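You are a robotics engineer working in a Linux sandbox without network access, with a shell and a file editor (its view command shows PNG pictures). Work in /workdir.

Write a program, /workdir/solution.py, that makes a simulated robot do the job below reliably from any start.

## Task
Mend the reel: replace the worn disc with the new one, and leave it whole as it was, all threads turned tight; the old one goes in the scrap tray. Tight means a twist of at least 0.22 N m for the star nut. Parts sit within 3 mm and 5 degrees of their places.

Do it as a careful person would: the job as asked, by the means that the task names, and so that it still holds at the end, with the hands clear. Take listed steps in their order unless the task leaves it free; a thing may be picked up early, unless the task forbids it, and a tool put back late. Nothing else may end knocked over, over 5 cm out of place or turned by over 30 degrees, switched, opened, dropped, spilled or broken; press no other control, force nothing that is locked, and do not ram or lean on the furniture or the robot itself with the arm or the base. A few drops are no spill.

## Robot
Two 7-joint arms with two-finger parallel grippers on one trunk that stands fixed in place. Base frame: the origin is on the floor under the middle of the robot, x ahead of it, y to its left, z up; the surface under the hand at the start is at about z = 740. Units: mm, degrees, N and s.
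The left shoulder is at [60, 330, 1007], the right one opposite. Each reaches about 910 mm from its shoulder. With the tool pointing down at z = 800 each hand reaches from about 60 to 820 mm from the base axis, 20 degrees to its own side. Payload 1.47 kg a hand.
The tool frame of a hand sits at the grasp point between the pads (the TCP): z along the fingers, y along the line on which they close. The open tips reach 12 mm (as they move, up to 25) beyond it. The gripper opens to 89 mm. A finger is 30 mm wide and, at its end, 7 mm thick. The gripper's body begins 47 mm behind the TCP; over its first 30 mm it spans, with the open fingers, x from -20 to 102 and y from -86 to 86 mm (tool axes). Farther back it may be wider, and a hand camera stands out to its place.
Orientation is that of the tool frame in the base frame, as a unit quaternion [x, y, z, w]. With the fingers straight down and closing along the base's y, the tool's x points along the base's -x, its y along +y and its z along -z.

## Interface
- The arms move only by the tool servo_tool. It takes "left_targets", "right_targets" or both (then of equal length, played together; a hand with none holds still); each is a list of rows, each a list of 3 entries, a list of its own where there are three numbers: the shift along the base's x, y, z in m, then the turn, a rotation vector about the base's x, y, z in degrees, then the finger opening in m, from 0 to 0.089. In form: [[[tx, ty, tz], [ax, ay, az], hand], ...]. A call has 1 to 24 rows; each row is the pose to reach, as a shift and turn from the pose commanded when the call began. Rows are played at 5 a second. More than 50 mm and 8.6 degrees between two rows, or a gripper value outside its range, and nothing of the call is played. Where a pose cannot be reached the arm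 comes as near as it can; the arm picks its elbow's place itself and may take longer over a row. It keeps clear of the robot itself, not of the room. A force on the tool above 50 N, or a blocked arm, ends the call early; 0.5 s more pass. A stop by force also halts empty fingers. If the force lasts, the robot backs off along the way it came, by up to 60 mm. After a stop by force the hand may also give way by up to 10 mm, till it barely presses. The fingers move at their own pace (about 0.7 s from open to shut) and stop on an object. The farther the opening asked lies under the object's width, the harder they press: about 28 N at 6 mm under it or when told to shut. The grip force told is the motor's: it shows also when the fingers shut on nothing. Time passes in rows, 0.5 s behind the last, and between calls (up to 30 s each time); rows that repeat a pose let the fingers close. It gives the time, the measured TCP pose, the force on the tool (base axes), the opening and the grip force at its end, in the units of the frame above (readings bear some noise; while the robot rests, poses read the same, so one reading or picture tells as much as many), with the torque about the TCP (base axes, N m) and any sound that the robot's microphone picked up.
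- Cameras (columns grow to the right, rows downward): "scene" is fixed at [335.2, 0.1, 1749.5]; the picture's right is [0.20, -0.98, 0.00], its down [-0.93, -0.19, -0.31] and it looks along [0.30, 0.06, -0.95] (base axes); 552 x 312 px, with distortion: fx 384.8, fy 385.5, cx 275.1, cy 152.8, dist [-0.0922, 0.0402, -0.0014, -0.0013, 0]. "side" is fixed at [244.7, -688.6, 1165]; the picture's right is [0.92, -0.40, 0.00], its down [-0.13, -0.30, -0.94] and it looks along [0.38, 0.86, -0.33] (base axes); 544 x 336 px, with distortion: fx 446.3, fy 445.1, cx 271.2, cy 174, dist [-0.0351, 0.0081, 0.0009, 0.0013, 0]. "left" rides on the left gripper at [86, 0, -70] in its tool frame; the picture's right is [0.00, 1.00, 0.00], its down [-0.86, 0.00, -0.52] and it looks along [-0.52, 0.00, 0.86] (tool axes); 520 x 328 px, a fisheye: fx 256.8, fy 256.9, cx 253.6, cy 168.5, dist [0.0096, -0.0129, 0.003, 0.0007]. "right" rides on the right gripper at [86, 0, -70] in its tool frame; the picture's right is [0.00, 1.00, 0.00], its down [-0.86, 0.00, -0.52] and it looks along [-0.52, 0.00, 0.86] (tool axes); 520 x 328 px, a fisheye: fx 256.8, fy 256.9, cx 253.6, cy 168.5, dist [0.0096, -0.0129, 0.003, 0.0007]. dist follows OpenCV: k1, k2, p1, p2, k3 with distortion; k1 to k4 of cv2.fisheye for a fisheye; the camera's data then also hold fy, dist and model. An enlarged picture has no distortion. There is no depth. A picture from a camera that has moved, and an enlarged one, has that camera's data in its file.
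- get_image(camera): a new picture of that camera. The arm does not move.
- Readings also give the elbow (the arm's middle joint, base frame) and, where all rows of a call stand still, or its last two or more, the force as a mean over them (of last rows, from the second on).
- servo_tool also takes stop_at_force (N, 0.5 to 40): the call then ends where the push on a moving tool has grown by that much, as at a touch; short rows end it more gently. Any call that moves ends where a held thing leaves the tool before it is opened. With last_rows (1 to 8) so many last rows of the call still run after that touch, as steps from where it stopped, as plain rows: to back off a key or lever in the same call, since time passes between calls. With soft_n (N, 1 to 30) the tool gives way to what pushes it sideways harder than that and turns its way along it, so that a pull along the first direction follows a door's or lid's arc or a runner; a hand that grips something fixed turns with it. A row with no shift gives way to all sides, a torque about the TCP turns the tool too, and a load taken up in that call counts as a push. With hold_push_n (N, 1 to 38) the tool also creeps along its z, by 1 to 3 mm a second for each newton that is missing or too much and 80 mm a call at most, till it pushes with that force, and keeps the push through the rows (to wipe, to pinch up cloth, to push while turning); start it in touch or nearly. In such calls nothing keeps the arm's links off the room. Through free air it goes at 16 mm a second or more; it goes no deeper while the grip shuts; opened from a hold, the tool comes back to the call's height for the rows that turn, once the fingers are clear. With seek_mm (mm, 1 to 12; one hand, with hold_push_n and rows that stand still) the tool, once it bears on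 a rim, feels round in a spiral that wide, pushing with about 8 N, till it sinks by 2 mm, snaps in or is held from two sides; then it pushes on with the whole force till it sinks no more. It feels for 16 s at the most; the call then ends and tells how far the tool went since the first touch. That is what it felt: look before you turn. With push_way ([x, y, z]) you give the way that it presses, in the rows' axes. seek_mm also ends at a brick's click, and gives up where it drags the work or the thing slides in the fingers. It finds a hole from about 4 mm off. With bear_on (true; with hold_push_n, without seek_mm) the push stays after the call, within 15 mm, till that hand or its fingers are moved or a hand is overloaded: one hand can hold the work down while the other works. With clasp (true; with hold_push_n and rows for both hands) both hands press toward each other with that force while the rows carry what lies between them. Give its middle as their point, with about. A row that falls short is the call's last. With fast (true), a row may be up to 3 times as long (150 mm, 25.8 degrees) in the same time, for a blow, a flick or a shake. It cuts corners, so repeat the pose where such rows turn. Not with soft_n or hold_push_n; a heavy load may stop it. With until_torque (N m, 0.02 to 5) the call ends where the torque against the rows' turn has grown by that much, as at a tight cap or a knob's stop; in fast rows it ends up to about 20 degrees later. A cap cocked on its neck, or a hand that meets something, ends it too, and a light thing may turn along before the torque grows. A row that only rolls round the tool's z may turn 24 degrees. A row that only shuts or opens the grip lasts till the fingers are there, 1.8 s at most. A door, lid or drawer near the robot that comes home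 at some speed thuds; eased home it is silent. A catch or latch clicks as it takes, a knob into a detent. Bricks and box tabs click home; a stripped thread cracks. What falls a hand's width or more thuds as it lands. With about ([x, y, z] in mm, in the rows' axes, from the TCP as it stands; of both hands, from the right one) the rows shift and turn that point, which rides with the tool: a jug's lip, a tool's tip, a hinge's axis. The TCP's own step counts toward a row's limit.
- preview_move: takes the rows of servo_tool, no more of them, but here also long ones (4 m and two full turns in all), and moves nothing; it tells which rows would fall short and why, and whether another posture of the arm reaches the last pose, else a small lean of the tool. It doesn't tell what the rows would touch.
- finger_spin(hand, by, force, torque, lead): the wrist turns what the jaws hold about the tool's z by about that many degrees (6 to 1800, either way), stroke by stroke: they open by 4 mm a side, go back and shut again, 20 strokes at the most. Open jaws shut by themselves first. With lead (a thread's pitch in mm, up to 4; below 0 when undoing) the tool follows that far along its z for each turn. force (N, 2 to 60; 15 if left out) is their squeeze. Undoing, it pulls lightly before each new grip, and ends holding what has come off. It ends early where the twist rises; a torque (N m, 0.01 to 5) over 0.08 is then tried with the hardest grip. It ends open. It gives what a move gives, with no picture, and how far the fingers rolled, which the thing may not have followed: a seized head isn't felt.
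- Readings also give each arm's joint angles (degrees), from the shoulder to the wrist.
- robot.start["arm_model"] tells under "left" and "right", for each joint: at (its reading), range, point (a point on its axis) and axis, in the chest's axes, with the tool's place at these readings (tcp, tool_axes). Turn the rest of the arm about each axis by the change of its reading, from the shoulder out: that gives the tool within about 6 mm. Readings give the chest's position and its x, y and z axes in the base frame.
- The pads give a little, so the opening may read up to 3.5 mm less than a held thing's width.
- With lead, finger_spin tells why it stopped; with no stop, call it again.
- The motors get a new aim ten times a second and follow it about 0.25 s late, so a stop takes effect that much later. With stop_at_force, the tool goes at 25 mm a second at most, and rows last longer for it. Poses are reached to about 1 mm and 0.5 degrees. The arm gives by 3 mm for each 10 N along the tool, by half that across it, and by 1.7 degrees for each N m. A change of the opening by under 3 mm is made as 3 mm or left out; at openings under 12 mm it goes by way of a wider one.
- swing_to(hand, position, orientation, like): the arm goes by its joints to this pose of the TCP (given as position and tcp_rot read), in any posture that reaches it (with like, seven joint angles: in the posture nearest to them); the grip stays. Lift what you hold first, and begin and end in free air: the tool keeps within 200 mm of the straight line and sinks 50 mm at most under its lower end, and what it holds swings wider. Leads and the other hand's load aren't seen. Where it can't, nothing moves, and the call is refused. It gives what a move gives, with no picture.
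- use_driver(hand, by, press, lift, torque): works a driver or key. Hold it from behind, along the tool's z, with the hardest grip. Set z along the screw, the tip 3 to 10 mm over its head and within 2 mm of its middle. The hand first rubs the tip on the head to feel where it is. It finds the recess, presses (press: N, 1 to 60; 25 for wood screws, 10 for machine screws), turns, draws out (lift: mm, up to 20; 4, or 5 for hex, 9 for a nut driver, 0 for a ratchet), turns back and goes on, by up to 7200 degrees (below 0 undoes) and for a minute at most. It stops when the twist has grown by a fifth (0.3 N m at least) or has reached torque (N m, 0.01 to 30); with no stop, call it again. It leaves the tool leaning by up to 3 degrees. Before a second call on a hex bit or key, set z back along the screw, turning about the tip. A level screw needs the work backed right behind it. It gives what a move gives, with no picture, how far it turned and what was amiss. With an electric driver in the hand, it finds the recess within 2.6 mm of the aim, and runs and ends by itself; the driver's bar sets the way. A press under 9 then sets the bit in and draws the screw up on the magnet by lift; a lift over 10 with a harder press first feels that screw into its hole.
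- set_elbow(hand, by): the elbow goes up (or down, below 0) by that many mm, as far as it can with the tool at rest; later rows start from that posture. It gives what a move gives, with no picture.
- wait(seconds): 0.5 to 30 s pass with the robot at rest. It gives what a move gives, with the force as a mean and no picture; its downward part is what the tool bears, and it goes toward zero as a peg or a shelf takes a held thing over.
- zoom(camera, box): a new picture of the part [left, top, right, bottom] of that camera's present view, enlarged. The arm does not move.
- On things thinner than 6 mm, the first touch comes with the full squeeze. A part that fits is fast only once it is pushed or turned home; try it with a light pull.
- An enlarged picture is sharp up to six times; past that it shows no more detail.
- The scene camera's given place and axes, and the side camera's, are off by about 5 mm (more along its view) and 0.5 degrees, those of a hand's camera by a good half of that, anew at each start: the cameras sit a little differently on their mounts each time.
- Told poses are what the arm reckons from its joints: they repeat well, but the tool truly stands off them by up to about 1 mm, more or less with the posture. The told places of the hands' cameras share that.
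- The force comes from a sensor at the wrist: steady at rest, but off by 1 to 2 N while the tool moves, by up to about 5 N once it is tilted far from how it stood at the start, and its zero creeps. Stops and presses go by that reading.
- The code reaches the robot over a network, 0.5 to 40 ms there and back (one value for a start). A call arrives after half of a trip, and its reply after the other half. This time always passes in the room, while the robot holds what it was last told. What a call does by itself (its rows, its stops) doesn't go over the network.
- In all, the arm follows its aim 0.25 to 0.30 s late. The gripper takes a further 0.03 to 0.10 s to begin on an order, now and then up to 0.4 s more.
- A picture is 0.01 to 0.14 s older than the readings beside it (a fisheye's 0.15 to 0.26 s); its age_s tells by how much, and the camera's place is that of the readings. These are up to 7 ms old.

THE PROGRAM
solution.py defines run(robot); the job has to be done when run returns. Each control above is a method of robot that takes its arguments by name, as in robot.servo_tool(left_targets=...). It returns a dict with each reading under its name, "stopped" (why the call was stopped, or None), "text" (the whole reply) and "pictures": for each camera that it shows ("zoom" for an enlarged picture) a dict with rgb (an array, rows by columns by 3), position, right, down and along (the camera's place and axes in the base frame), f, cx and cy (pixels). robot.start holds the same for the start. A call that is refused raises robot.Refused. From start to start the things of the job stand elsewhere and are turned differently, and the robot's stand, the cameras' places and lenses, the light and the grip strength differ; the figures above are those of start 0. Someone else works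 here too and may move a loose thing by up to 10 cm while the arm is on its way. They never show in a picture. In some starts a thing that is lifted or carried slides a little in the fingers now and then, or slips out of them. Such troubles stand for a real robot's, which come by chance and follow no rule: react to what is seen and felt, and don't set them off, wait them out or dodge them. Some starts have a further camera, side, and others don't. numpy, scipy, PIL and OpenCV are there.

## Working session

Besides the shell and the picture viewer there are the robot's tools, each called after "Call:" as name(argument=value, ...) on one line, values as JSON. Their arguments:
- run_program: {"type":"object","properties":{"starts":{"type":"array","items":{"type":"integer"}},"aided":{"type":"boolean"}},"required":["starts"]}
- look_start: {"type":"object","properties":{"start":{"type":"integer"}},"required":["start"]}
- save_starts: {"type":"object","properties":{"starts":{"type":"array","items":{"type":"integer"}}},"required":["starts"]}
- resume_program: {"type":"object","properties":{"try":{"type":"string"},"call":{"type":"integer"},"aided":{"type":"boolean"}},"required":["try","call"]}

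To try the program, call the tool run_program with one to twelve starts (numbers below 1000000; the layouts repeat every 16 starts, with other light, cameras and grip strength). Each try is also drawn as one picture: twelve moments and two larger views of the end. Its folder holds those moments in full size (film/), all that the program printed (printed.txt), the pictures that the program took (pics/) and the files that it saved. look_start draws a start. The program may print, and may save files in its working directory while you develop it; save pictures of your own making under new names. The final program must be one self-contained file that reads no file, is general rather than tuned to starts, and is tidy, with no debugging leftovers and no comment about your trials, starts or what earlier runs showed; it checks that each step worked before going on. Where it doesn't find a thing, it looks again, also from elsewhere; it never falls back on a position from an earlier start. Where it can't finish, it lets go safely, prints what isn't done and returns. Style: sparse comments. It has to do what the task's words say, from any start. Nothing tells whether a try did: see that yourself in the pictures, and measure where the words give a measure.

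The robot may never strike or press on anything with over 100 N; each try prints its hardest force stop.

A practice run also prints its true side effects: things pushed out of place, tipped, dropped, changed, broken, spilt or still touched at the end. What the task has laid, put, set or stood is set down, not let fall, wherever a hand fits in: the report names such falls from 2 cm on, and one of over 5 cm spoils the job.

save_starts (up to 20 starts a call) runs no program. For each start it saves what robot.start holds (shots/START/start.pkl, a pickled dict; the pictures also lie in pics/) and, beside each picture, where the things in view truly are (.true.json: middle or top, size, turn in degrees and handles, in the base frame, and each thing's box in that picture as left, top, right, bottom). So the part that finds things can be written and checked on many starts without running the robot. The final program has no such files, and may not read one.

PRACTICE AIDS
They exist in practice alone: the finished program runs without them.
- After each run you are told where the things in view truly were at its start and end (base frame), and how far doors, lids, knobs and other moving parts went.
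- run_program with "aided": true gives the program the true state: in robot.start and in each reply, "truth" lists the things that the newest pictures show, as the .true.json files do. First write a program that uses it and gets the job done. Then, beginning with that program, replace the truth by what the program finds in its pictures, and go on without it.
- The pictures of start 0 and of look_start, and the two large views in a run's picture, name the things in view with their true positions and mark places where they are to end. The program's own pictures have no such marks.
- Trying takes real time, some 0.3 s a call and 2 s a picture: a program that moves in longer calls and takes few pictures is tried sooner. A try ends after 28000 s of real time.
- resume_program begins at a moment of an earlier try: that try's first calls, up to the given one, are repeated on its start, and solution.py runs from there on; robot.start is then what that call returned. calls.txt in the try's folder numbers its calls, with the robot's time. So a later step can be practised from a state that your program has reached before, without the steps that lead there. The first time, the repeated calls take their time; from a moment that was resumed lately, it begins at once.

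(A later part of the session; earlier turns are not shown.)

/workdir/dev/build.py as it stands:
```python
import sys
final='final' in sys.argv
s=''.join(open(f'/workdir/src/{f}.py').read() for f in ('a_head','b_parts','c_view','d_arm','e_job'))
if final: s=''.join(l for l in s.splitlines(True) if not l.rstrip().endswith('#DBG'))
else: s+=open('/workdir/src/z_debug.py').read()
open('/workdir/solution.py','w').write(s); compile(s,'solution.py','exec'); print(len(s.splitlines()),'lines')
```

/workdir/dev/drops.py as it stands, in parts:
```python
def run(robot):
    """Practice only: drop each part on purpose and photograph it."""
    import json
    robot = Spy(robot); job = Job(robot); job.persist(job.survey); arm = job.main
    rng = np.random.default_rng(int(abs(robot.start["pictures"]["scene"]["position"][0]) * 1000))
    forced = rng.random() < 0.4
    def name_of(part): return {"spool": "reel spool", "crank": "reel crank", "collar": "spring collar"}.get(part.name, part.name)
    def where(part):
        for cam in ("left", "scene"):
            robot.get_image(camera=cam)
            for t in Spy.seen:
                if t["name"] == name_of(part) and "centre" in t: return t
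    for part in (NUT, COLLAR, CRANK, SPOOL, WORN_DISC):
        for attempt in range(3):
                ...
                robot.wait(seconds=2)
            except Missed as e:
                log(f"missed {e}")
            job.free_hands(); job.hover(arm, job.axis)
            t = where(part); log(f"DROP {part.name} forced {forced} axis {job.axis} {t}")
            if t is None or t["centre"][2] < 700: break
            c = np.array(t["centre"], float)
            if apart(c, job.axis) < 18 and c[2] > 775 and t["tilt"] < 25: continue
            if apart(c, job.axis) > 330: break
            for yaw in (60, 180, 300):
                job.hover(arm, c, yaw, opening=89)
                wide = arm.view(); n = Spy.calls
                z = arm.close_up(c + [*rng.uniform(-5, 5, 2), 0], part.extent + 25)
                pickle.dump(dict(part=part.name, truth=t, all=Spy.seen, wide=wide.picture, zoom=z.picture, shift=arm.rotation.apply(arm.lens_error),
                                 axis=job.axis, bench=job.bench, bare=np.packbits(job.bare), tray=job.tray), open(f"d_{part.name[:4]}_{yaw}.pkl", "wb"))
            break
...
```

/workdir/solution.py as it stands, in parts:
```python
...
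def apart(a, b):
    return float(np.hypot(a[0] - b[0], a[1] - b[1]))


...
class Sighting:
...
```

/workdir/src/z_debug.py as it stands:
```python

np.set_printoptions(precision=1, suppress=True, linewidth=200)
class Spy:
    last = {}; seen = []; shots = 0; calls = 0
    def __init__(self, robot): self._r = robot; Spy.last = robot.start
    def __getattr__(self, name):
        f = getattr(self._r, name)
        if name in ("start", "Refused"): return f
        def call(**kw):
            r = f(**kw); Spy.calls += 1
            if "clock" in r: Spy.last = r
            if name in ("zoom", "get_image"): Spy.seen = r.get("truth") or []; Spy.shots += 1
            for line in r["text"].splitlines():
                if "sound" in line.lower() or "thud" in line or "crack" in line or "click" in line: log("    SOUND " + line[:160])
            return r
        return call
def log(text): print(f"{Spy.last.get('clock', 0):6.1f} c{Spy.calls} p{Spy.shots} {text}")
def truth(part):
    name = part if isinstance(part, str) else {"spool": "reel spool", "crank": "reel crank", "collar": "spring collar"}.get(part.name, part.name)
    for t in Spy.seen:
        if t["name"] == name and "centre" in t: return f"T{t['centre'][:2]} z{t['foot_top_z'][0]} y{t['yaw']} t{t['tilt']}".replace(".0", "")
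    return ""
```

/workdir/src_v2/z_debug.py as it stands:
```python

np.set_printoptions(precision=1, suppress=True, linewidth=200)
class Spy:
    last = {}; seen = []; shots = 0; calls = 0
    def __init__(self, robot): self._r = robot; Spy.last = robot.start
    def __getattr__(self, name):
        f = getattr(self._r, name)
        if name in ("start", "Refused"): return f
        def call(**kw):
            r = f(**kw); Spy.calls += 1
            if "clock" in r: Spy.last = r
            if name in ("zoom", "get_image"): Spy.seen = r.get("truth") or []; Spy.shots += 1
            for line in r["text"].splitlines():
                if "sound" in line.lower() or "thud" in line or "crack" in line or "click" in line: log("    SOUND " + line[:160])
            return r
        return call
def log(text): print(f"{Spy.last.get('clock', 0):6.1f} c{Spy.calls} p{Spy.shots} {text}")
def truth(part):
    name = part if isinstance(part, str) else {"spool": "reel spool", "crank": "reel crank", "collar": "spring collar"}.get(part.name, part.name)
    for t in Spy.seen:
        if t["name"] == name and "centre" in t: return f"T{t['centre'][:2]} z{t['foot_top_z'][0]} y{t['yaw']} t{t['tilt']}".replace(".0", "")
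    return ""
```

```bash
cd /workdir && grep -v "hover" runs/014_start0/printed.txt | cut -c1-230; echo; grep -v hover runs/014_start11/printed.txt | cut -c1-230 | head -70
```

```text
   4.3 c2 p0     swing left [  63.5  -36.2  -24.5  118.7  -14.3   94.8 -137.9] [ 337.4  198.8 1128.5]
   6.5 c3 p0        -> [ -1.1  17.5  24.1  95.8  -7.8  68.5 -65.1] [582.1 143.8 969.9]
   7.4 c5 p1   reel [582. 144.] -> [588.9 154.9 837. ] score 0.68
  14.7 c7 p2   calibrate [590.4 145.3 838.2] yaw -30.1 score 0.80
  20.5 c9 p3   calibrate [588.7 155.  837.8] yaw 30.1 score 0.80
  20.5 c9 p3   lens error left [ 4.9 -0.9 -3. ] place [589.6 150.  841. ]
  26.7 c15 p4   bench 739.84 crank -90.0 score 0.30 tray [ 655.6 -155.9]
  27.9 c17 p5   mounted? star nut +-0.9 yaw 29.5 score 0.70 T[590, 150] z841 y-90 t0
 112.2 c61 p5 tilted [ -28.2    4.1   21.9  138.    61.7   66.8 -137.7] [ 130.   346.1 1296. ]
 113.3 c62 p5 low [ -29.6   19.8   24.9  137.4   64.3   54.8 -148.6] [-0.4 -0.9 -1.4]
 120.3 c68 p5     swing left [ -28.8  -13.6   24.2  141.7   64.4   75.7 -127.8] [422.5 166.2 969.9]
 122.5 c69 p5        -> [  1.1  18.1  20.6  94.7  -6.8  68.5 -66.4] [589.8 150.4 969.5]
 123.6 c71 p6 DROP star nut forced True axis [589.6 150. ] {'name': 'star nut', 'centre': [448.0, 137.0, 746.0], 'size': [37.0, 33.0, 13.0], 'yaw': -157.0, 'tilt': 0, 'foot_top_z': [740.0, 753.0]}
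 133.8 c81 p12     swing left [ -3.1  -8.   28.3 124.2   4.2  62.8 142.8] [447.9 137.1 969.9]
 138.7 c82 p12        -> [  0.2  18.3  21.8  94.5  -7.2  68.6 -66.6] [589.7 149.5 969.9]
 139.9 c84 p13   mounted? collar +0.5 yaw 0.0 score 0.68 T[590, 150] z831 y-90 t0
 144.0 c86 p13   grip collar [589.6 150.5 858.1] w 21.8 f 27.7 F [ 1.9 -0.8  0.5]
 147.3 c88 p13 tilted [ -30.7    4.3   24.5  138.4   62.    65.9 -137.9] [ 130.9  346.9 1295.9]
 148.5 c89 p13 low [ -28.4   21.1   23.8  137.    64.6   54.3 -149.6] [-0.3 -1.1 -1.2]
 155.7 c95 p13     swing left [ -27.9  -13.4   23.3  141.8   64.6   75.5 -128. ] [423.3 166.1 969.7]
 157.8 c96 p13        -> [  0.7  18.1  21.1  94.6  -7.   68.6 -66.8] [589.2 150.  970. ]
 159.0 c98 p14 DROP collar forced True axis [589.6 150. ] {'name': 'spring collar', 'centre': [401.0, 148.0, 750.0], 'size': [22.0, 22.0, 10.0], 'yaw': 30.0, 'tilt': 90, 'foot_top_z': [736.0, 765.0]}
 169.4 c108 p20     swing left [-28.5 -26.2  50.  132.2  21.7  66.8 129.6] [401.2 149.  970.1]
 173.9 c109 p20        -> [ -1.3  18.6  23.6  94.3  -8.   68.9 -66. ] [589.7 150.  969.8]
 175.1 c111 p21   mounted? crank +2.3 yaw -89.8 score 0.44 T[590, 136] z815 y-90 t4
 180.0 c113 p21   grip crank [589.7 150.3 845.7] w 21.8 f 27.7 F [ 1.8 -0.9 -0.2]
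 183.6 c115 p21 tilted [ -23.8   -3.4   20.7  143.4   66.1   67.4 -136. ] [  96.2  325.9 1302. ]
 184.5 c116 p21 low [ -22.1   12.1   21.1  142.6   69.4   56.9 -148. ] [-0.8 -1.6 -1.2]
 191.4 c122 p21     swing left [ -20.   -16.2   20.   144.7   67.2   72.7 -126. ] [409.5 140.4 970.4]
 193.6 c123 p21        -> [  2.3  17.9  19.2  94.7  -6.1  68.4 -67. ] [589.2 150.2 970.1]
 194.7 c125 p22 DROP crank forced True axis [589.6 150. ] {'name': 'reel crank', 'centre': [423.0, 138.0, 756.0], 'size': [110.0, 22.0, 32.0], 'yaw': -95.0, 'tilt': 1, 'foot_top_z': [739.0, 773.0]}
 204.9 c135 p28     swing left [-16.4 -15.4  41.  128.4  11.4  63.6 138.4] [422.9 138.1 970.5]
 209.7 c136 p28        -> [  0.1  18.2  21.7  94.7  -7.   68.4 -66.7] [589.8 149.9 969.4]
 210.8 c138 p29   mounted? spool +-0.7 yaw 0.0 score 0.67 T[590, 150] z785 y-90 t0
 216.8 c140 p29   grip spool [589.5 150.6 817.3] w 53.4 f 28.2 F [-0.1  0.1  0.2]
 220.8 c142 p29 tilted [ -29.     2.3   22.5  138.2   62.    67.6 -136.7] [ 122.1  342.  1297.9]
 221.9 c143 p29 low [ -27.2   16.    22.2  137.8   64.1   57.9 -146.4] [-0.5 -1.  -2.3]
 223.6 c145 p29     SOUND heard: thud
 230.1 c150 p30 DROP spool forced True axis [589.6 150. ] {'name': 'reel spool', 'centre': [437.0, 193.0, 757.0], 'size': [54.0, 54.0, 34.0], 'yaw': -115.0, 'tilt': 0, 'foot_top_z': [740.0, 774.0]}
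 240.5 c160 p36     swing left [-23.9 -17.6  40.3 130.   12.5  64.  129.5] [436.8 193.4 969.8]
 245.0 c161 p36        -> [ -0.7  18.4  22.8  94.4  -7.5  68.7 -66.2] [589.9 149.6 970.3]
 246.2 c163 p37   mounted? worn disc +0.2 yaw 0.0 score 0.59 T[590, 150] z776 y-90 t0
 254.2 c166 p37   grip worn disc [589.6 154.8 804. ] w 37.8 f 28.4 F [ 0.3 -0.4 -0.3]
 257.6 c168 p37 tilted [ -36.4    4.2   30.3  138.2   61.4   65.8 -137.6] [ 129.   347.9 1296. ]
 258.8 c169 p37     short [ 1.5 -1.3 12.5 -1.   0.8] [ -33.6   21.8   28.8  136.    61.3   54.9 -146.8] []
 258.8 c169 p37     elbow [ 200.1  393.1 1261.9] [ -33.6   21.8   28.8  136.    61.3   54.9 -146.8] [453.5 194.7 799.1]
 259.6 c170 p37        -> [ 200.1  393.1 1261.9] [ -33.6   21.8   28.8  136.1   61.4   54.8 -146.7] [453.5 194.7 799. ]
 260.5 c171 p37     stop [454.4 195.1 799.5] F [-1.4 -0.7  4.3]  the force on the tool passed its limit at 58 N (the reading
 260.5 c171 p37 missed the left arm was stopped in row 1 (left hand): the force on the tool passed its limit at 58 N (the readings are from after the stop); the commanded pose is now the measured one
 271.5 c177 p37   set down worn disc at [486.   48.  739.8] yaw 89 tilt 26 level 26 gap 5.4
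 276.7 c182 p38 DROP worn disc forced True axis [589.6 150. ] {'name': 'worn disc', 'centre': [486.0, 48.0, 744.0], 'size': [38.0, 38.0, 9.0], 'yaw': -91.0, 'tilt': 0, 'foot_top_z': [740.0, 749.0]}

   4.2 c2 p0     swing left [  81.9  -43.8  -46.4  124.3  -30.1   89.1 -134.6] [ 396.5  240.1 1059.4]
   6.6 c3 p0        -> [ 14.4  39.1   2.9  61.2  -2.   80.  -72.9] [685.8 149.9 969.6]
   7.6 c5 p1   reel [686. 150.] -> [692.1 153.5 844.2] score 0.67
  14.7 c7 p2   calibrate [688.2 147.6 846.5] yaw -29.5 score 0.82
  20.6 c9 p3   calibrate [692.1 153.7 844.5] yaw 31.0 score 0.72
  20.6 c9 p3   lens error left [3.1 2.  4.5] place [690.1 150.  841. ]
  27.8 c15 p4   bench 740.64 crank -89.8 score 0.29 tray [613.2 -79.4]
  29.0 c17 p5   mounted? star nut +-1.2 yaw -29.5 score 0.72 T[690, 150] z841 y-90 t0
 118.1 c65 p5 tilted [ -26.7   20.    24.6  118.9   56.5   62.5 -129.5] [ 199.   375.9 1265.9]
 119.1 c66 p5 low [ -25.1   31.8   23.8  118.    57.5   54.8 -138.3] [ 0.7  0.  -0.1]
 127.4 c73 p6 DROP star nut forced True axis [690.1 150. ] {'name': 'star nut', 'centre': [547.0, 123.0, 746.0], 'size': [37.0, 33.0, 13.0], 'yaw': -33.0, 'tilt': 0, 'foot_top_z': [740.0, 753.0]}
 143.4 c85 p13   mounted? collar +-0.4 yaw 0.0 score 0.68 T[690, 150] z831 y-90 t1
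 147.4 c87 p13   grip collar [690.3 150.1 858.5] w 22.1 f 27.3 F [ 0.7 -0.2 -0.1]
 150.8 c89 p13 tilted [ -42.6   24.6   42.5  119.3   49.5   57.2 -125.9] [ 200.1  410.8 1257. ]
 151.9 c90 p13 low [ -38.2   38.9   38.5  118.4   47.5   46.9 -133.9] [ 0.3 -0.3 -0.4]
 160.2 c97 p14 DROP collar forced True axis [690.1 150. ] {'name': 'spring collar', 'centre': [541.0, 171.0, 750.0], 'size': [22.0, 22.0, 10.0], 'yaw': -115.0, 'tilt': 90, 'foot_top_z': [736.0, 765.0]}
 176.4 c109 p21   mounted? crank +1.8 yaw -91.6 score 0.37 T[689, 136] z815 y-92 t4
 182.2 c112 p21   grip crank [690.5 150.  847. ] w 22.1 f 27.5 F [ 1.4 -0.5 -0.2]
 183.6 c113 p21     stop [690.6 150.  886. ] F [ 0.4 -0.1 -0.3]  the held thing left the tool; the commanded pose is now the
 183.6 c113 p21     LOST crank [690.6 150.  886. ] w 9.7
 183.6 c113 p21 missed the crank slipped out of the fingers
 186.0 c117 p22 DROP crank forced True axis [690.1 150. ] {'name': 'reel crank', 'centre': [689.0, 134.0, 858.0], 'size': [110.0, 22.0, 32.0], 'yaw': -93.0, 'tilt': 10, 'foot_top_z': [832.0, 883.0]}
 187.0 c119 p23   mounted? crank +25.0 yaw -91.9 score 0.41 T[689, 134] z832 y-93 t10
 191.9 c122 p23   grip crank [690.7 149.9 871.4] w 22.1 f 27.9 F [1.2 0.  0.1]
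 195.2 c124 p23 tilted [ -69.6   35.6   73.   125.8   31.5   46.9 -112.8] [ 170.9  484.  1236.1]
 196.4 c125 p23 low [ -60.    46.2   61.6  126.1   27.1   37.6 -118.5] [ 0.8 -0.2 -0.7]
 204.7 c132 p24 DROP crank forced True axis [690.1 150. ] {'name': 'reel crank', 'centre': [390.0, 137.0, 747.0], 'size': [110.0, 22.0, 32.0], 'yaw': -104.0, 'tilt': 168, 'foot_top_z': [720.0, 775.0]}
 215.5 c142 p30     swing left [-52.5 -52.7  63.5 129.8  45.6  83.3 111.3] [389.9 137.3 970.8]
 219.9 c143 p30        -> [ 13.6  40.5   4.   58.8  -2.4  81.  -72.7] [690.4 149.9 970.2]
 221.0 c145 p31   mounted? spool +-2.0 yaw 0.0 score 0.58 T[690, 150] z785 y-90 t0
 226.9 c147 p31   grip spool [690.5 150.5 818. ] w 53.6 f 28.2 F [ 1.3 -0.5  0. ]
 231.0 c149 p31 tilted [ -25.5   18.7   23.1  118.5   56.4   64.  -129. ] [ 195.   372.2 1269. ]
 231.9 c150 p31 low [ -22.    29.6   20.3  118.1   58.9   57.1 -137.8] [ 0.7 -0.4 -1.3]
 240.2 c157 p32 DROP spool forced True axis [690.1 150. ] {'name': 'reel spool', 'centre': [607.0, 247.0, 757.0], 'size': [54.0, 54.0, 34.0], 'yaw': 173.0, 'tilt': 180, 'foot_top_z': [740.0, 774.0]}
 256.2 c169 p39   mounted? worn disc +1.3 yaw 0.0 score 0.61 T[690, 150] z776 y-90 t0
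 264.3 c172 p39   grip worn disc [690.4 154.4 805.4] w 38.0 f 27.9 F [ 0.8 -0.6  0.7]
 267.8 c174 p39 tilted [ -43.4   24.4   43.3  119.6   49.7   57.  -125.8] [ 198.2  411.  1257.8]
 269.1 c175 p39 low [ -38.9   38.5   39.2  118.6   47.4   47.1 -133.5] [ 0.7 -0.2 -0.4]
 277.4 c182 p40 DROP worn disc forced True axis [690.1 150. ] {'name': 'worn disc', 'centre': [550.0, 164.0, 744.0], 'size': [38.0, 38.0, 9.0], 'yaw': -90.0, 'tilt': 0, 'foot_top_z': [740.0, 749.0]}
```

```bash
cd /workdir && python3 - <<'E'
s=open('dev/drops.py').read()
s=s.replace("forced = rng.random() < 0.4","forced = rng.random() < 0.2")
s=s.replace("            if apart(c, job.axis) > 330: break\n","            job.last[part] = Sighting(c, np.eye(3))\n            if apart(c, job.axis) > 330: break\n")
open('dev/drops.py','w').write(s)
E
python3 dev/build.py && cat dev/drops.py >> solution.py && python3 -c "compile(open('solution.py').read(),'s','exec')"
```

```text
1348 lines
```

Call:
run_program(starts=[1,2,3,4,5,6,7,8,9,10,12,13], aided=true)

```text
start 1: the program ran to its end; ended at 272 s after 173 calls; force stops 0; side effects: none; picture: runs/015_start1/film.png
truly, at the start (base frame, mm): new disc middle [509.0, -244.0, 744.0], turned 130.0 degrees; reel spool middle [590.0, 50.0, 802.0], turned -90.0 degrees; reel crank middle [590.0, 36.0, 835.0], turned -90.0 degrees; spring collar middle [590.0, 50.0, 836.0], turned -90.0 degrees; star nut middle [590.0, 50.0, 847.0], turned -90.0 degrees; worn disc middle [590.0, 50.0, 780.0], turned -90.0 degrees; scrap tray top [696.0, -198.0, 744.0], turned -88.0 degrees
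truly, at the end (base frame, mm): new disc middle [509.0, -244.0, 744.0], turned 130.0 degrees; reel spool middle [475.0, -57.0, 757.0], turned -79.0 degrees; reel crank middle [509.0, 127.0, 756.0], turned -76.0 degrees; spring collar middle [460.0, 89.0, 745.0], turned -95.0 degrees; star nut middle [446.0, 48.0, 746.0], turned -129.0 degrees; worn disc middle [565.0, -138.0, 744.0], turned -89.0 degrees; scrap tray top [696.0, -198.0, 744.0], turned -88.0 degrees; scrap tray middle [696.0, -198.0, 752.0], turned -88.0 degrees; leaflet middle [810.0, 103.0, 873.0], turned -88.0 degrees
r left [589.3  49.8 899.3  89.7   0. ] j [-17.9  48.1  65.8  87.3 -44.7  74.1 -37. ]
 206.3 c127 p29   mounted? spool +0.5 yaw 0.0 score 0.59 T[590, 50] z785 y-90 t0
 212.4 c129 p29   grip spool [589.3  50.5 816.5] w 53.4 f 27.3 F [ 1.2 -0.4 -0.4]
 216.4 c131 p29       hover left [472.  -36.  899.1  90.   56. ] j [-48.3  69.7  79.4 130.5 -46.1  16.6 -40.1]
 216.4 c131 p29 tilted [-48.3  69.7  79.4 130.5 -46.1  16.6 -40.1] [ 282.9  503.  1100. ]
 217.6 c132 p29 low [-41.8  74.7  65.6 128.  -51.    7.8 -45.1] [-1.2 -1.5 -1. ]
 225.9 c138 p29       hover left [589.3  49.8 899.3  90.    0. ] j [-17.3  46.8  64.3  87.8 -43.5  73.1 -36.9]
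 225.9 c139 p30 DROP spool forced True axis [589.3  49.8] {'name': 'reel spool', 'centre': [475.0, -57.0, 757.0], 'size': [54.0, 54.0, 34.0], 'yaw': -79.0, 'tilt': 0, 'foot_top_z': [740.0, 774.0]}
 227.7 c140 p30       hover left [475.  -57.  899.3  60.    0. ] j [-10.6  46.1  71.8  96.6 -46.1  72.3 -48.5]
 231.5 c143 p32       hover left [475.  -57.  899.3 180.    0. ] j [  0.6  32.5  52.1  97.9 -28.3  64.   61.5]
 235.3 c146 p34       hover left [475.  -57.  899.3 300.    0. ] j [ 16.7  25.1  30.9  99.1 -14.5  59.7 172.7]
 242.1 c150 p36       hover left [589.3  49.8 899.3  89.7   0. ] j [-16.7  46.   63.   87.8 -42.2  72.3 -38. ]
 242.1 c151 p37   mounted? worn disc +0.3 yaw 0.0 score 0.60 T[590, 50] z776 y-90 t0
 243.8 c152 p37       hover left [589.4  54.1 899.3  89.7  26. ] j [-38.7  53.5  75.3 103.1 -36.   50.9 -46.6]
 250.2 c154 p37   grip worn disc [589.6  54.3 803.5] w 37.8 f 28.1 F [-1.3 -1.2  0. ]
 253.6 c156 p37       hover left [556. -92. 889.  90.  56.] j [-31.3  73.3  75.6 108.2 -36.6  21.9 -49.1]
 253.6 c156 p37 tilted [-31.3  73.3  75.6 108.2 -36.6  21.9 -49.1] [ 329.9  433.9 1079. ]
 254.6 c157 p37 low [-28.2  80.   68.5 106.4 -39.1  16.7 -54. ] [-1.8 -1.7  0.5]
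 262.9 c163 p37       hover left [589.3  49.8 899.3  90.    0. ] j [-16.1  45.1  61.7  87.9 -40.9  71.8 -38.1]
 262.9 c164 p38 DROP worn disc forced True axis [589.3  49.8] {'name': 'worn disc', 'centre': [565.0, -138.0, 744.0], 'size': [38.0, 38.0, 9.0], 'yaw': -89.0, 'tilt': 0, 'foot_top_z': [740.0, 749.0]}
 264.8 c165 p38       hover left [ 565.  -138.   899.3   60.     0. ] j [ 20.2  61.6  55.1  49.8 -46.5  85.5 -60.9]
 268.6 c168 p40       hover left [ 565.  -138.   899.3  180.     0. ] j [ 24.4  57.7  42.2  50.1 -35.   82.1  55.7]
 272.4 c171 p42       hover left [ 565.  -138.   899.3  300.     0. ] j [ 31.6  53.3  23.8  51.5 -19.2  78.4 170.4]

start 2: the program ran to its end; ended at 292 s after 179 calls; force stops 0; side effects: none; picture: runs/015_start2/film.png
truly, at the start (base frame, mm): new disc middle [646.0, 45.0, 744.0], turned 178.0 degrees; reel spool middle [640.0, 200.0, 802.0], turned -90.0 degrees; reel crank middle [640.0, 186.0, 835.0], turned -90.0 degrees; spring collar middle [640.0, 200.0, 836.0], turned -90.0 degrees; star nut middle [640.0, 200.0, 847.0], turned -90.0 degrees; worn disc middle [640.0, 200.0, 780.0], turned -90.0 degrees; scrap tray top [653.0, -77.0, 744.0], turned 180.0 degrees; scrap tray middle [653.0, -77.0, 752.0], turned 180.0 degrees
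truly, at the end (base frame, mm): new disc middle [646.0, 45.0, 744.0], turned 178.0 degrees; reel spool middle [643.0, 335.0, 757.0], turned -87.0 degrees; reel crank middle [509.0, 295.0, 751.0], turned -72.0 degrees; spring collar middle [502.0, 207.0, 745.0], turned -103.0 degrees; star nut middle [507.0, 135.0, 746.0], turned -142.0 degrees; worn disc middle [567.0, 43.0, 744.0], turned -90.0 degrees; scrap tray top [653.0, -77.0, 744.0], turned 180.0 degrees; scrap tray middle [653.0, -77.0, 752.0], turned 180.0 degrees; leaflet middle [945.0, 214.0, 873.0], turned -102.0 degrees
 p28       hover left [640.5 199.5 899.2  90.2   0. ] j [-34.9  49.7  68.9  88.1 -47.1  75.4 -50.2]
 223.5 c133 p29   mounted? spool +1.3 yaw 0.0 score 0.58 T[640, 200] z785 y-90 t0
 229.6 c135 p29   grip spool [640.4 199.4 816.7] w 53.6 f 25.3 F [-1.8 -0.8  0. ]
 234.4 c137 p29       hover left [636. 346. 899.  90.  56.] j [-69.7  79.8  83.6  88.2 -23.6  72.  -85.2]
 234.4 c137 p29 tilted [-69.7  79.8  83.6  88.2 -23.6  72.  -85.2] [ 209.1  583.  1052.9]
 235.6 c138 p29 low [-68.   86.7  77.6  87.3 -28.   67.9 -90. ] [ 2.6  0.1 -3.3]
 244.2 c144 p29       hover left [640.5 199.5 899.2  90.    0. ] j [-34.4  48.7  67.6  88.4 -45.9  74.5 -50.9]
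 244.2 c145 p30 DROP spool forced True axis [640.5 199.5] {'name': 'reel spool', 'centre': [643.0, 335.0, 757.0], 'size': [54.0, 54.0, 34.0], 'yaw': -87.0, 'tilt': 0, 'foot_top_z': [740.0, 774.0]}
 245.8 c146 p30       hover left [643.  335.  899.2  60.    0. ] j [-52.   51.4  73.9  91.7 -50.8  76.4 -90.9]
 249.7 c149 p32       hover left [643.  335.  899.2 180.    0. ] j [-43.4  38.   55.8  93.  -33.5  67.5  20.4]
 253.5 c152 p34       hover left [643.  335.  899.2 300.    0. ] j [-27.8  29.   33.4  94.4 -17.5  62.  130.4]
 260.3 c156 p36       hover left [640.5 199.5 899.2  90.2   0. ] j [-34.8  49.3  68.5  88.4 -46.8  74.9 -50.4]
 260.3 c157 p37   mounted? worn disc +0.0 yaw 0.0 score 0.61 T[640, 200] z776 y-90 t0
 262.1 c158 p37       hover left [640.5 203.8 899.2  90.2  26. ] j [-51.6  60.6  78.7  95.6 -38.3  62.7 -60. ]
 268.4 c160 p37   grip worn disc [640.1 203.5 803.2] w 38.1 f 26.2 F [ 1.3  0.2 -1. ]
 271.9 c162 p37       hover left [564.   76.  888.9  90.   56. ] j [-58.3  78.5  82.5 118.1 -35.9  36.4 -60.1]
 271.9 c162 p37 tilted [-58.3  78.5  82.5 118.1 -35.9  36.4 -60.1] [ 256.   547.9 1058.9]
 273.0 c163 p37 low [-55.1  84.3  72.4 116.2 -39.6  30.6 -66.4] [ 2.3 -0.1 -2.5]
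 281.4 c169 p37       hover left [640.5 199.5 899.2  90.    0. ] j [-34.4  48.6  67.7  88.4 -46.2  74.7 -50.7]
 281.4 c170 p38 DROP worn disc forced True axis [640.5 199.5] {'name': 'worn disc', 'centre': [567.0, 43.0, 744.0], 'size': [38.0, 38.0, 9.0], 'yaw': -90.0, 'tilt': 0, 'foot_top_z': [740.0, 749.0]}
 283.8 c171 p38       hover left [567.   43.  899.2  60.    0. ] j [-21.3  50.   72.2  91.6 -48.9  75.7 -61.5]
 287.6 c174 p40       hover left [567.   43.  899.2 180.    0. ] j [-12.2  36.7  53.6  93.3 -31.6  66.5  49.1]
 291.4 c177 p42       hover left [567.   43.  899.2 300.    0. ] j [  3.   28.7  32.3  94.4 -16.8  62.  160.3]

start 3: the program ran to its end; ended at 260 s after 171 calls; force stops 0; side effects: fr worn was dropped, not set down; picture: runs/015_start3/film.png
truly, at the start (base frame, mm): new disc middle [545.0, -9.0, 744.0], turned 163.0 degrees; reel spool middle [640.0, 100.0, 802.0], turned -90.0 degrees; reel crank middle [640.0, 86.0, 835.0], turned -90.0 degrees; star nut middle [640.0, 100.0, 847.0], turned -90.0 degrees; scrap tray top [664.0, -145.0, 744.0], turned 105.0 degrees; scrap tray middle [664.0, -145.0, 752.0], turned 105.0 degrees
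truly, at the end (base frame, mm): new disc middle [545.0, -9.0, 744.0], turned 163.0 degrees; reel spool middle [356.0, 152.0, 757.0], turned 123.0 degrees; reel crank middle [587.0, 202.0, 751.0], turned -132.0 degrees; spring collar middle [564.0, 120.0, 750.0], turned -170.0 degrees; star nut middle [477.0, 100.0, 746.0], turned -20.0 degrees; worn disc middle [563.0, 64.0, 744.0], turned -41.0 degrees; scrap tray top [664.0, -145.0, 744.0], turned 105.0 degrees; scrap tray middle [664.0, -145.0, 752.0], turned 105.0 degrees; leaflet middle [868.0, 141.0, 873.0], turned -83.0 degrees
7  60.    0. ] j [-25.8  23.2  44.8 105.8 -19.3  58.6 -93.1]
 189.1 c120 p24       hover left [587.  202.  899.7 180.    0. ] j [ -8.3  19.   24.4 105.7  -9.3  57.3  20. ]
 192.9 c123 p26       hover left [587.  202.  899.7 300.    0. ] j [  5.2  17.6   9.4 106.1  -3.6  56.6 136.3]
 199.7 c127 p28       hover left [639.7 100.1 899.7  90.4   0. ] j [ -8.1  40.7  42.4  80.8 -28.1  69.3 -52.4]
 199.7 c128 p29   mounted? spool +0.3 yaw 0.0 score 0.57 T[640, 100] z785 y-90 t0
 205.8 c130 p29   grip spool [639.6 100.2 816.9] w 53.5 f 27.5 F [ 1.3 -1.   0.4]
 210.3 c133 p29     SOUND heard: thud
 215.5 c137 p29       hover left [639.7 100.1 899.7  90.    0. ] j [ -7.7  40.6  41.9  80.6 -27.7  69.4 -52.9]
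 215.5 c138 p30 DROP spool forced False axis [639.7 100.1] {'name': 'reel spool', 'centre': [356.0, 152.0, 757.0], 'size': [54.0, 54.0, 34.0], 'yaw': 123.0, 'tilt': 180, 'foot_top_z': [740.0, 774.0]}
 217.7 c139 p30       hover left [356.  152.  899.7  60.    0. ] j [ -21.   -29.2   49.9  146.7   26.7   56.3 -110.6]
 221.5 c142 p32       hover left [356.  152.  899.7 180.    0. ] j [-41.8 -49.4  65.3 144.2  47.3  70.   -7.3]
 225.4 c145 p34       hover left [356.  152.  899.7 300.    0. ] j [-53.7 -72.6  67.5 141.9  61.9  89.2 100.8]
 226.6 c148 p36     swing left [-55.1 -70.   58.3 134.8  53.5  96.1 102.4] [356.1 152.6 969.7]
 230.6 c149 p36        -> [ 19.1  31.4   3.6  73.6  -1.9  75.  -67.3] [640.6  99.7 969.3]
 231.8 c150 p36       hover left [639.7 100.1 899.7  90.4   0. ] j [ 18.8  33.1   3.7  82.4  -2.2  64.5 -66.6]
 231.8 c151 p37   mounted? worn disc +-0.3 yaw 0.0 score 0.60 T[640, 100] z776 y-90 t0
 234.3 c152 p37       hover left [639.7 104.3 899.7  90.4  26. ] j [  2.4  28.9  13.9  94.4  22.9  52.8 -88.6]
 240.6 c154 p37   grip worn disc [640.  104.5 805.1] w 37.9 f 27.8 F [2.6 0.2 0.7]
 244.9 c157 p37     SOUND heard: thud
 250.5 c161 p37       hover left [639.7 100.1 899.7  90.    0. ] j [ 16.7  33.2   6.6  82.4  -4.2  64.5 -65.8]
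 250.5 c162 p38 DROP worn disc forced False axis [639.7 100.1] {'name': 'worn disc', 'centre': [563.0, 64.0, 744.0], 'size': [38.0, 38.0, 9.0], 'yaw': -41.0, 'tilt': 180, 'foot_top_z': [740.0, 749.0]}
 252.1 c163 p38       hover left [563.   64.  899.7  60.    0. ] j [ 15.8  23.1  14.   98.6  -6.2  59.2 -88.3]
 255.9 c166 p40       hover left [563.   64.  899.7 180.    0. ] j [32.2 22.4 -5.  98.9  2.2 58.8 26.5]
 259.8 c169 p42       hover left [563.   64.  899.7 300.    0. ] j [ 46.4  23.8 -21.7  98.8  10.1  59.3 141.3]

start 4: the program ran to its end; ended at 255 s after 171 calls; force stops 0; side effects: fr worn was dropped, not set down; picture: runs/015_start4/film.png
truly, at the start (base frame, mm): new disc middle [476.0, 60.0, 744.0], turned -57.0 degrees; reel spool middle [640.0, 150.0, 802.0], turned -90.0 degrees; reel crank middle [640.0, 136.0, 835.0], turned -90.0 degrees; spring collar middle [640.0, 150.0, 836.0], turned -90.0 degrees; star nut middle [640.0, 150.0, 847.0], turned -90.0 degrees; worn disc middle [640.0, 150.0, 780.0], turned -90.0 degrees; scrap tray top [516.0, -119.0, 744.0], turned -63.0 degrees; scrap tray middle [516.0, -119.0, 752.0], turned -63.0 degrees
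truly, at the end (base frame, mm): new disc middle [476.0, 60.0, 744.0], turned -57.0 degrees; reel spool middle [640.0, 227.0, 769.0], turned -60.0 degrees; reel crank middle [649.0, 32.0, 756.0], turned -78.0 degrees; spring collar middle [577.0, 178.0, 745.0], turned -102.0 degrees; star nut middle [449.0, 223.0, 746.0], turned -16.0 degrees; worn disc middle [493.0, 117.0, 744.0], turned 164.0 degrees; scrap tray top [516.0, -119.0, 744.0], turned -63.0 degrees; scrap tray middle [516.0, -119.0, 752.0], turned -63.0 degrees
crank forced False axis [639.2 149.7] {'name': 'reel crank', 'centre': [649.0, 32.0, 756.0], 'size': [110.0, 22.0, 32.0], 'yaw': -78.0, 'tilt': 1, 'foot_top_z': [739.0, 773.0]}
 184.0 c118 p22       hover left [649.   32.  899.5  60.    0. ] j [ 15.6  43.5  18.2  67.2 -13.3  71.4 -86.6]
 187.8 c121 p24       hover left [649.   32.  899.5 180.    0. ] j [29.8 41.9 -4.8 68.1  3.6 69.9 25.1]
 191.6 c124 p26       hover left [649.   32.  899.5 300.    0. ] j [ 42.1  44.2 -24.8  67.8  18.   71.3 137.9]
 198.3 c128 p28       hover left [639.2 149.7 899.5  90.6   0. ] j [ 10.7  29.9   8.4  87.8  -4.6  62.6 -69.3]
 198.3 c129 p29   mounted? spool +2.0 yaw 0.0 score 0.54 T[640, 150] z785 y-90 t0
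 204.0 c131 p29   grip spool [639.5 149.7 817. ] w 53.6 f 27.6 F [ 0.8 -0.1 -0.1]
 212.9 c138 p29       hover left [639.2 149.7 899.5  90.    0. ] j [ 10.   30.2   9.3  87.4  -5.2  62.9 -69.4]
 212.9 c139 p30 DROP spool forced False axis [639.2 149.7] {'name': 'reel spool', 'centre': [628.0, 189.0, 789.0], 'size': [54.0, 54.0, 34.0], 'yaw': -93.0, 'tilt': 37, 'foot_top_z': [756.0, 823.0]}
 214.4 c140 p30       hover left [628.  189.  899.5  60.    0. ] j [   2.5   26.    13.9   94.3   -7.2   60.4 -101.5]
 218.2 c143 p32       hover left [628.  189.  899.5 180.    0. ] j [17.4 25.4 -4.1 94.4  2.  60.2 12.6]
 222.0 c146 p34       hover left [628.  189.  899.5 300.    0. ] j [ 34.3  27.6 -24.7  93.9  12.8  61.4 125.9]
 228.7 c150 p36       hover left [639.2 149.7 899.5  90.6   0. ] j [  8.2  30.1  11.6  88.   -6.6  62.5 -67.9]
 228.7 c151 p37   mounted? worn disc +-0.5 yaw 0.0 score 0.53 T[640, 150] z776 y-90 t0
 230.4 c152 p37       hover left [639.2 154.  899.5  90.6  26. ] j [ -9.   27.9  21.5  96.9  19.6  53.4 -90.8]
 236.7 c154 p37   grip worn disc [639.6 153.8 804.3] w 38.0 f 27.3 F [ 2.2 -0.1 -1.3]
 240.6 c157 p37     SOUND heard: thud
 246.1 c161 p37       hover left [639.2 149.7 899.5  90.    0. ] j [  6.4  30.5  13.9  87.6  -7.9  63.  -67.9]
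 246.1 c162 p38 DROP worn disc forced False axis [639.2 149.7] {'name': 'worn disc', 'centre': [493.0, 117.0, 744.0], 'size': [38.0, 38.0, 9.0], 'yaw': 164.0, 'tilt': 180, 'foot_top_z': [740.0, 749.0]}
 247.8 c163 p38       hover left [493.  117.  899.5  60.    0. ] j [  4.2   7.5  22.8 120.1  -4.   53.3 -91. ]
 251.6 c166 p40       hover left [493.  117.  899.5 180.    0. ] j [ 11.6   7.   14.9 120.5  -2.   52.6  27.7]
 255.4 c169 p42       hover left [493.  117.  899.5 300.    0. ] j [ 18.5   6.8   7.8 120.6  -0.9  52.6 146.8]

start 5: the program ran to its end; ended at 250 s after 166 calls; force stops 0; side effects: none; picture: runs/015_start5/film.png
truly, at the start (base frame, mm): new disc middle [601.0, -11.0, 744.0], turned -84.0 degrees; reel spool middle [590.0, 100.0, 802.0], turned -90.0 degrees; reel crank middle [590.0, 86.0, 835.0], turned -90.0 degrees; spring collar middle [590.0, 100.0, 836.0], turned -90.0 degrees; star nut middle [590.0, 100.0, 847.0], turned -90.0 degrees; worn disc middle [590.0, 100.0, 780.0], turned -90.0 degrees; scrap tray top [467.0, -69.0, 744.0], turned -105.0 degrees; scrap tray middle [467.0, -69.0, 752.0], turned -105.0 degrees
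truly, at the end (base frame, mm): new disc middle [601.0, -11.0, 744.0], turned -84.0 degrees; reel spool middle [602.0, 275.0, 757.0], turned 115.0 degrees; reel crank middle [531.0, 175.0, 751.0], turned -123.0 degrees; spring collar middle [520.0, 159.0, 745.0], turned -163.0 degrees; star nut middle [442.0, 71.0, 746.0], turned -109.0 degrees; worn disc middle [503.0, 107.0, 744.0], turned -113.0 degrees; scrap tray top [467.0, -69.0, 744.0], turned -105.0 degrees; scrap tray middle [467.0, -69.0, 752.0], turned -105.0 degrees; leaflet middle [851.0, -24.0, 873.0], turned -95.0 degrees
 forced False axis [590.1 100. ] {'name': 'reel crank', 'centre': [531.0, 175.0, 751.0], 'size': [110.0, 22.0, 32.0], 'yaw': -123.0, 'tilt': 90, 'foot_top_z': [738.0, 763.0]}
 178.3 c113 p22       hover left [531.  175.  900.1  60.    0. ] j [-43.8  21.5  67.3 116.5 -23.8  57.2 -84.5]
 182.1 c116 p24       hover left [531.  175.  900.1 180.    0. ] j [-26.6  13.3  47.3 116.9 -12.   54.7  26.8]
 185.9 c119 p26       hover left [531.  175.  900.1 300.    0. ] j [-11.   10.5  30.6 117.3  -6.6  53.8 143. ]
 192.7 c123 p28       hover left [590.1 100.  900.1  89.7   0. ] j [-23.2  40.   61.   94.1 -37.   68.7 -44. ]
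 192.7 c124 p29   mounted? spool +0.6 yaw 0.0 score 0.56 T[590, 100] z785 y-90 t0
 198.6 c126 p29   grip spool [590.2 100.2 817. ] w 53.6 f 27.8 F [0.8 0.  0.8]
 207.2 c133 p29       hover left [590.1 100.  900.1  90.    0. ] j [-23.9  39.9  61.5  94.9 -37.4  67.9 -43.3]
 207.2 c134 p30 DROP spool forced False axis [590.1 100. ] {'name': 'reel spool', 'centre': [602.0, 275.0, 757.0], 'size': [54.0, 54.0, 34.0], 'yaw': 115.0, 'tilt': 180, 'foot_top_z': [740.0, 774.0]}
 208.9 c135 p30       hover left [602.  275.  900.1  60.    0. ] j [-50.9  38.9  70.1 103.1 -39.9  67.4 -88.1]
 212.8 c138 p32       hover left [602.  275.  900.1 180.    0. ] j [-36.1  25.3  48.2 104.5 -21.5  60.   20.6]
 216.6 c141 p34       hover left [602.  275.  900.1 300.    0. ] j [-19.4  20.1  28.2 105.1 -10.9  57.4 133.1]
 223.3 c145 p36       hover left [590.1 100.  900.1  89.7   0. ] j [-25.3  42.6  64.8  93.9 -40.7  70.3 -41.9]
 223.3 c146 p37   mounted? worn disc +1.5 yaw 0.0 score 0.54 T[590, 100] z776 y-83 t0
 225.1 c147 p37       hover left [590.1 104.2 900.1  89.7  26. ] j [-46.2  50.9  76.  106.5 -31.6  51.  -53.1]
 231.6 c149 p37   grip worn disc [590.2 104.7 804.9] w 37.6 f 28.2 F [0.4 0.3 0.7]
 235.4 c152 p37     SOUND heard: thud
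 241.0 c156 p37       hover left [590.1 100.  900.1  90.    0. ] j [-24.7  41.6  63.5  94.2 -39.2  69.5 -42.5]
 241.0 c157 p38 DROP worn disc forced False axis [590.1 100. ] {'name': 'worn disc', 'centre': [503.0, 107.0, 744.0], 'size': [38.0, 38.0, 9.0], 'yaw': -113.0, 'tilt': 180, 'foot_top_z': [740.0, 749.0]}
 242.6 c158 p38       hover left [503.  107.  900.1  60.    0. ] j [-43.2  35.9  80.7 115.  -40.   64.7 -65.1]
 246.4 c161 p40       hover left [503.  107.  900.1 180.    0. ] j [-28.9  17.1  59.4 116.7 -17.6  55.6  39.4]
 250.2 c164 p42       hover left [503.  107.  900.1 300.    0. ] j [-13.5  12.1  42.2 117.1  -9.9  54.3 154. ]

start 6: the program ran to its end; ended at 253 s after 171 calls; force stops 0; side effects: fr worn was dropped, not set down; picture: runs/015_start6/film.png
truly, at the start (base frame, mm): new disc middle [512.0, -64.0, 744.0], turned -20.0 degrees; reel spool middle [640.0, 100.0, 802.0], turned -90.0 degrees; reel crank middle [640.0, 86.0, 835.0], turned -90.0 degrees; spring collar middle [640.0, 100.0, 836.0], turned -90.0 degrees; star nut middle [640.0, 100.0, 847.0], turned -90.0 degrees; worn disc middle [640.0, 100.0, 780.0], turned -90.0 degrees; scrap tray top [657.0, -142.0, 744.0], turned -67.0 degrees; scrap tray middle [657.0, -142.0, 752.0], turned -67.0 degrees
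truly, at the end (base frame, mm): new disc middle [512.0, -64.0, 744.0], turned -20.0 degrees; reel spool middle [475.0, 213.0, 757.0], turned -63.0 degrees; reel crank middle [618.0, -5.0, 765.0], turned 124.0 degrees; spring collar middle [504.0, 100.0, 745.0], turned -41.0 degrees; star nut middle [525.0, 79.0, 746.0], turned -40.0 degrees; worn disc middle [562.0, 204.0, 744.0], turned -156.0 degrees; scrap tray top [657.0, -142.0, 744.0], turned -67.0 degrees; scrap tray middle [657.0, -142.0, 752.0], turned -67.0 degrees; leaflet middle [960.0, -1.0, 873.0], turned -86.0 degrees
, 792.0]}
 181.6 c117 p22       hover left [618.   -5.  900.8  60.    0. ] j [  3.9  47.8  44.6  70.  -32.5  74.5 -72.8]
 185.3 c120 p24       hover left [618.   -5.  900.8 180.    0. ] j [ 15.3  41.9  24.2  71.1 -16.8  70.2  39.7]
 189.1 c123 p26       hover left [618.   -5.  900.8 300.    0. ] j [ 28.6  39.9   3.5  71.   -2.1  69.3 152.1]
 195.8 c127 p28       hover left [640.8 100.5 900.8  90.4   0. ] j [ -6.9  39.7  40.3  81.2 -26.4  68.4 -53. ]
 195.8 c128 p29   mounted? spool +0.5 yaw 0.0 score 0.61 T[640, 100] z785 y-90 t0
 201.9 c130 p29   grip spool [640.4 100.5 818.1] w 53.6 f 27.4 F [-0.5  0.3  0.8]
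 210.0 c137 p29       hover left [640.8 100.5 900.8  90.    0. ] j [ -5.9  39.7  38.9  80.4 -25.3  68.9 -53.9]
 210.0 c138 p30 DROP spool forced False axis [640.8 100.5] {'name': 'reel spool', 'centre': [475.0, 213.0, 757.0], 'size': [54.0, 54.0, 34.0], 'yaw': -63.0, 'tilt': 0, 'foot_top_z': [740.0, 774.0]}
 211.8 c139 p30       hover left [475.  213.  900.8  60.    0. ] j [ -42.4   -4.7   57.5  131.3    5.    51.3 -108. ]
 215.5 c142 p32       hover left [475.  213.  900.8 180.    0. ] j [-51.8  -6.4  66.6 131.2   7.4  51.5  10.3]
 219.3 c145 p34       hover left [475.  213.  900.8 300.    0. ] j [-72.  -25.4  82.7 129.7  30.3  57.7 112.5]
 220.3 c148 p36     swing left [-64.3 -27.8  70.5 123.1  28.1  69.2 113.1] [474.8 212.6 971.1]
 224.6 c149 p36        -> [ 18.7  31.6   4.   73.1  -2.   75.4 -66.9] [641.3 100.5 970.8]
 225.9 c150 p36       hover left [640.8 100.5 900.8  90.4   0. ] j [ 18.6  33.6   4.1  81.5  -2.8  65.2 -66.4]
 225.9 c151 p37   mounted? worn disc +0.5 yaw 0.0 score 0.60 T[640, 101] z776 y-74 t0
 227.6 c152 p37       hover left [640.8 104.8 900.8  90.4  26. ] j [  1.8  29.3  14.5  93.6  22.5  53.4 -88.4]
 234.1 c154 p37   grip worn disc [640.1 104.7 805.2] w 36.8 f 27.5 F [ 0.3 -0.4  0.4]
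 243.7 c161 p37       hover left [640.8 100.5 900.8  90.    0. ] j [ 18.2  33.5   4.7  81.6  -3.3  64.9 -66.4]
 243.7 c162 p38 DROP worn disc forced False axis [640.8 100.5] {'name': 'worn disc', 'centre': [562.0, 204.0, 744.0], 'size': [38.0, 38.0, 9.0], 'yaw': -156.0, 'tilt': 180, 'foot_top_z': [740.0, 749.0]}
 245.3 c163 p38       hover left [562.  204.  900.8  60.    0. ] j [   6.1   13.1    8.4  112.1   -2.    55.  -104.7]
 249.0 c166 p40       hover left [562.  204.  900.8 180.    0. ] j [ 16.7  13.   -2.8 112.    0.9  55.2  13.8]
 252.8 c169 p42       hover left [562.  204.  900.8 300.    0. ] j [ 27.3  13.3 -14.2 112.    4.   55.2 131.1]

start 7: the program ran to its end; ended at 264 s after 172 calls; force stops 0; side effects: none; picture: runs/015_start7/film.png
truly, at the start (base frame, mm): new disc middle [673.0, -109.0, 744.0], turned 85.0 degrees; reel spool middle [640.0, 100.0, 802.0], turned -90.0 degrees; reel crank middle [640.0, 86.0, 835.0], turned -90.0 degrees; spring collar middle [640.0, 100.0, 836.0], turned -90.0 degrees; star nut middle [640.0, 100.0, 847.0], turned -90.0 degrees; scrap tray top [559.0, -123.0, 744.0], turned 178.0 degrees; scrap tray middle [559.0, -123.0, 752.0], turned 178.0 degrees
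truly, at the end (base frame, mm): new disc middle [673.0, -109.0, 744.0], turned 85.0 degrees; reel spool middle [428.0, 282.0, 767.0], turned -6.0 degrees; reel crank middle [577.0, 65.0, 751.0], turned -78.0 degrees; spring collar middle [490.0, 167.0, 745.0], turned -63.0 degrees; star nut middle [491.0, 88.0, 757.0], turned -144.0 degrees; worn disc middle [636.0, 141.0, 771.0], turned -111.0 degrees; scrap tray top [559.0, -123.0, 744.0], turned 178.0 degrees; leaflet middle [862.0, 141.0, 873.0], turned -100.0 degrees; scrap tray middle [559.0, -123.0, 752.0], turned 178.0 degrees
lt': 90, 'foot_top_z': [738.0, 763.0]}
 186.9 c117 p22       hover left [577.  65. 899.  60.   0.] j [-20.2  41.3  62.3  93.8 -38.7  68.9 -69.1]
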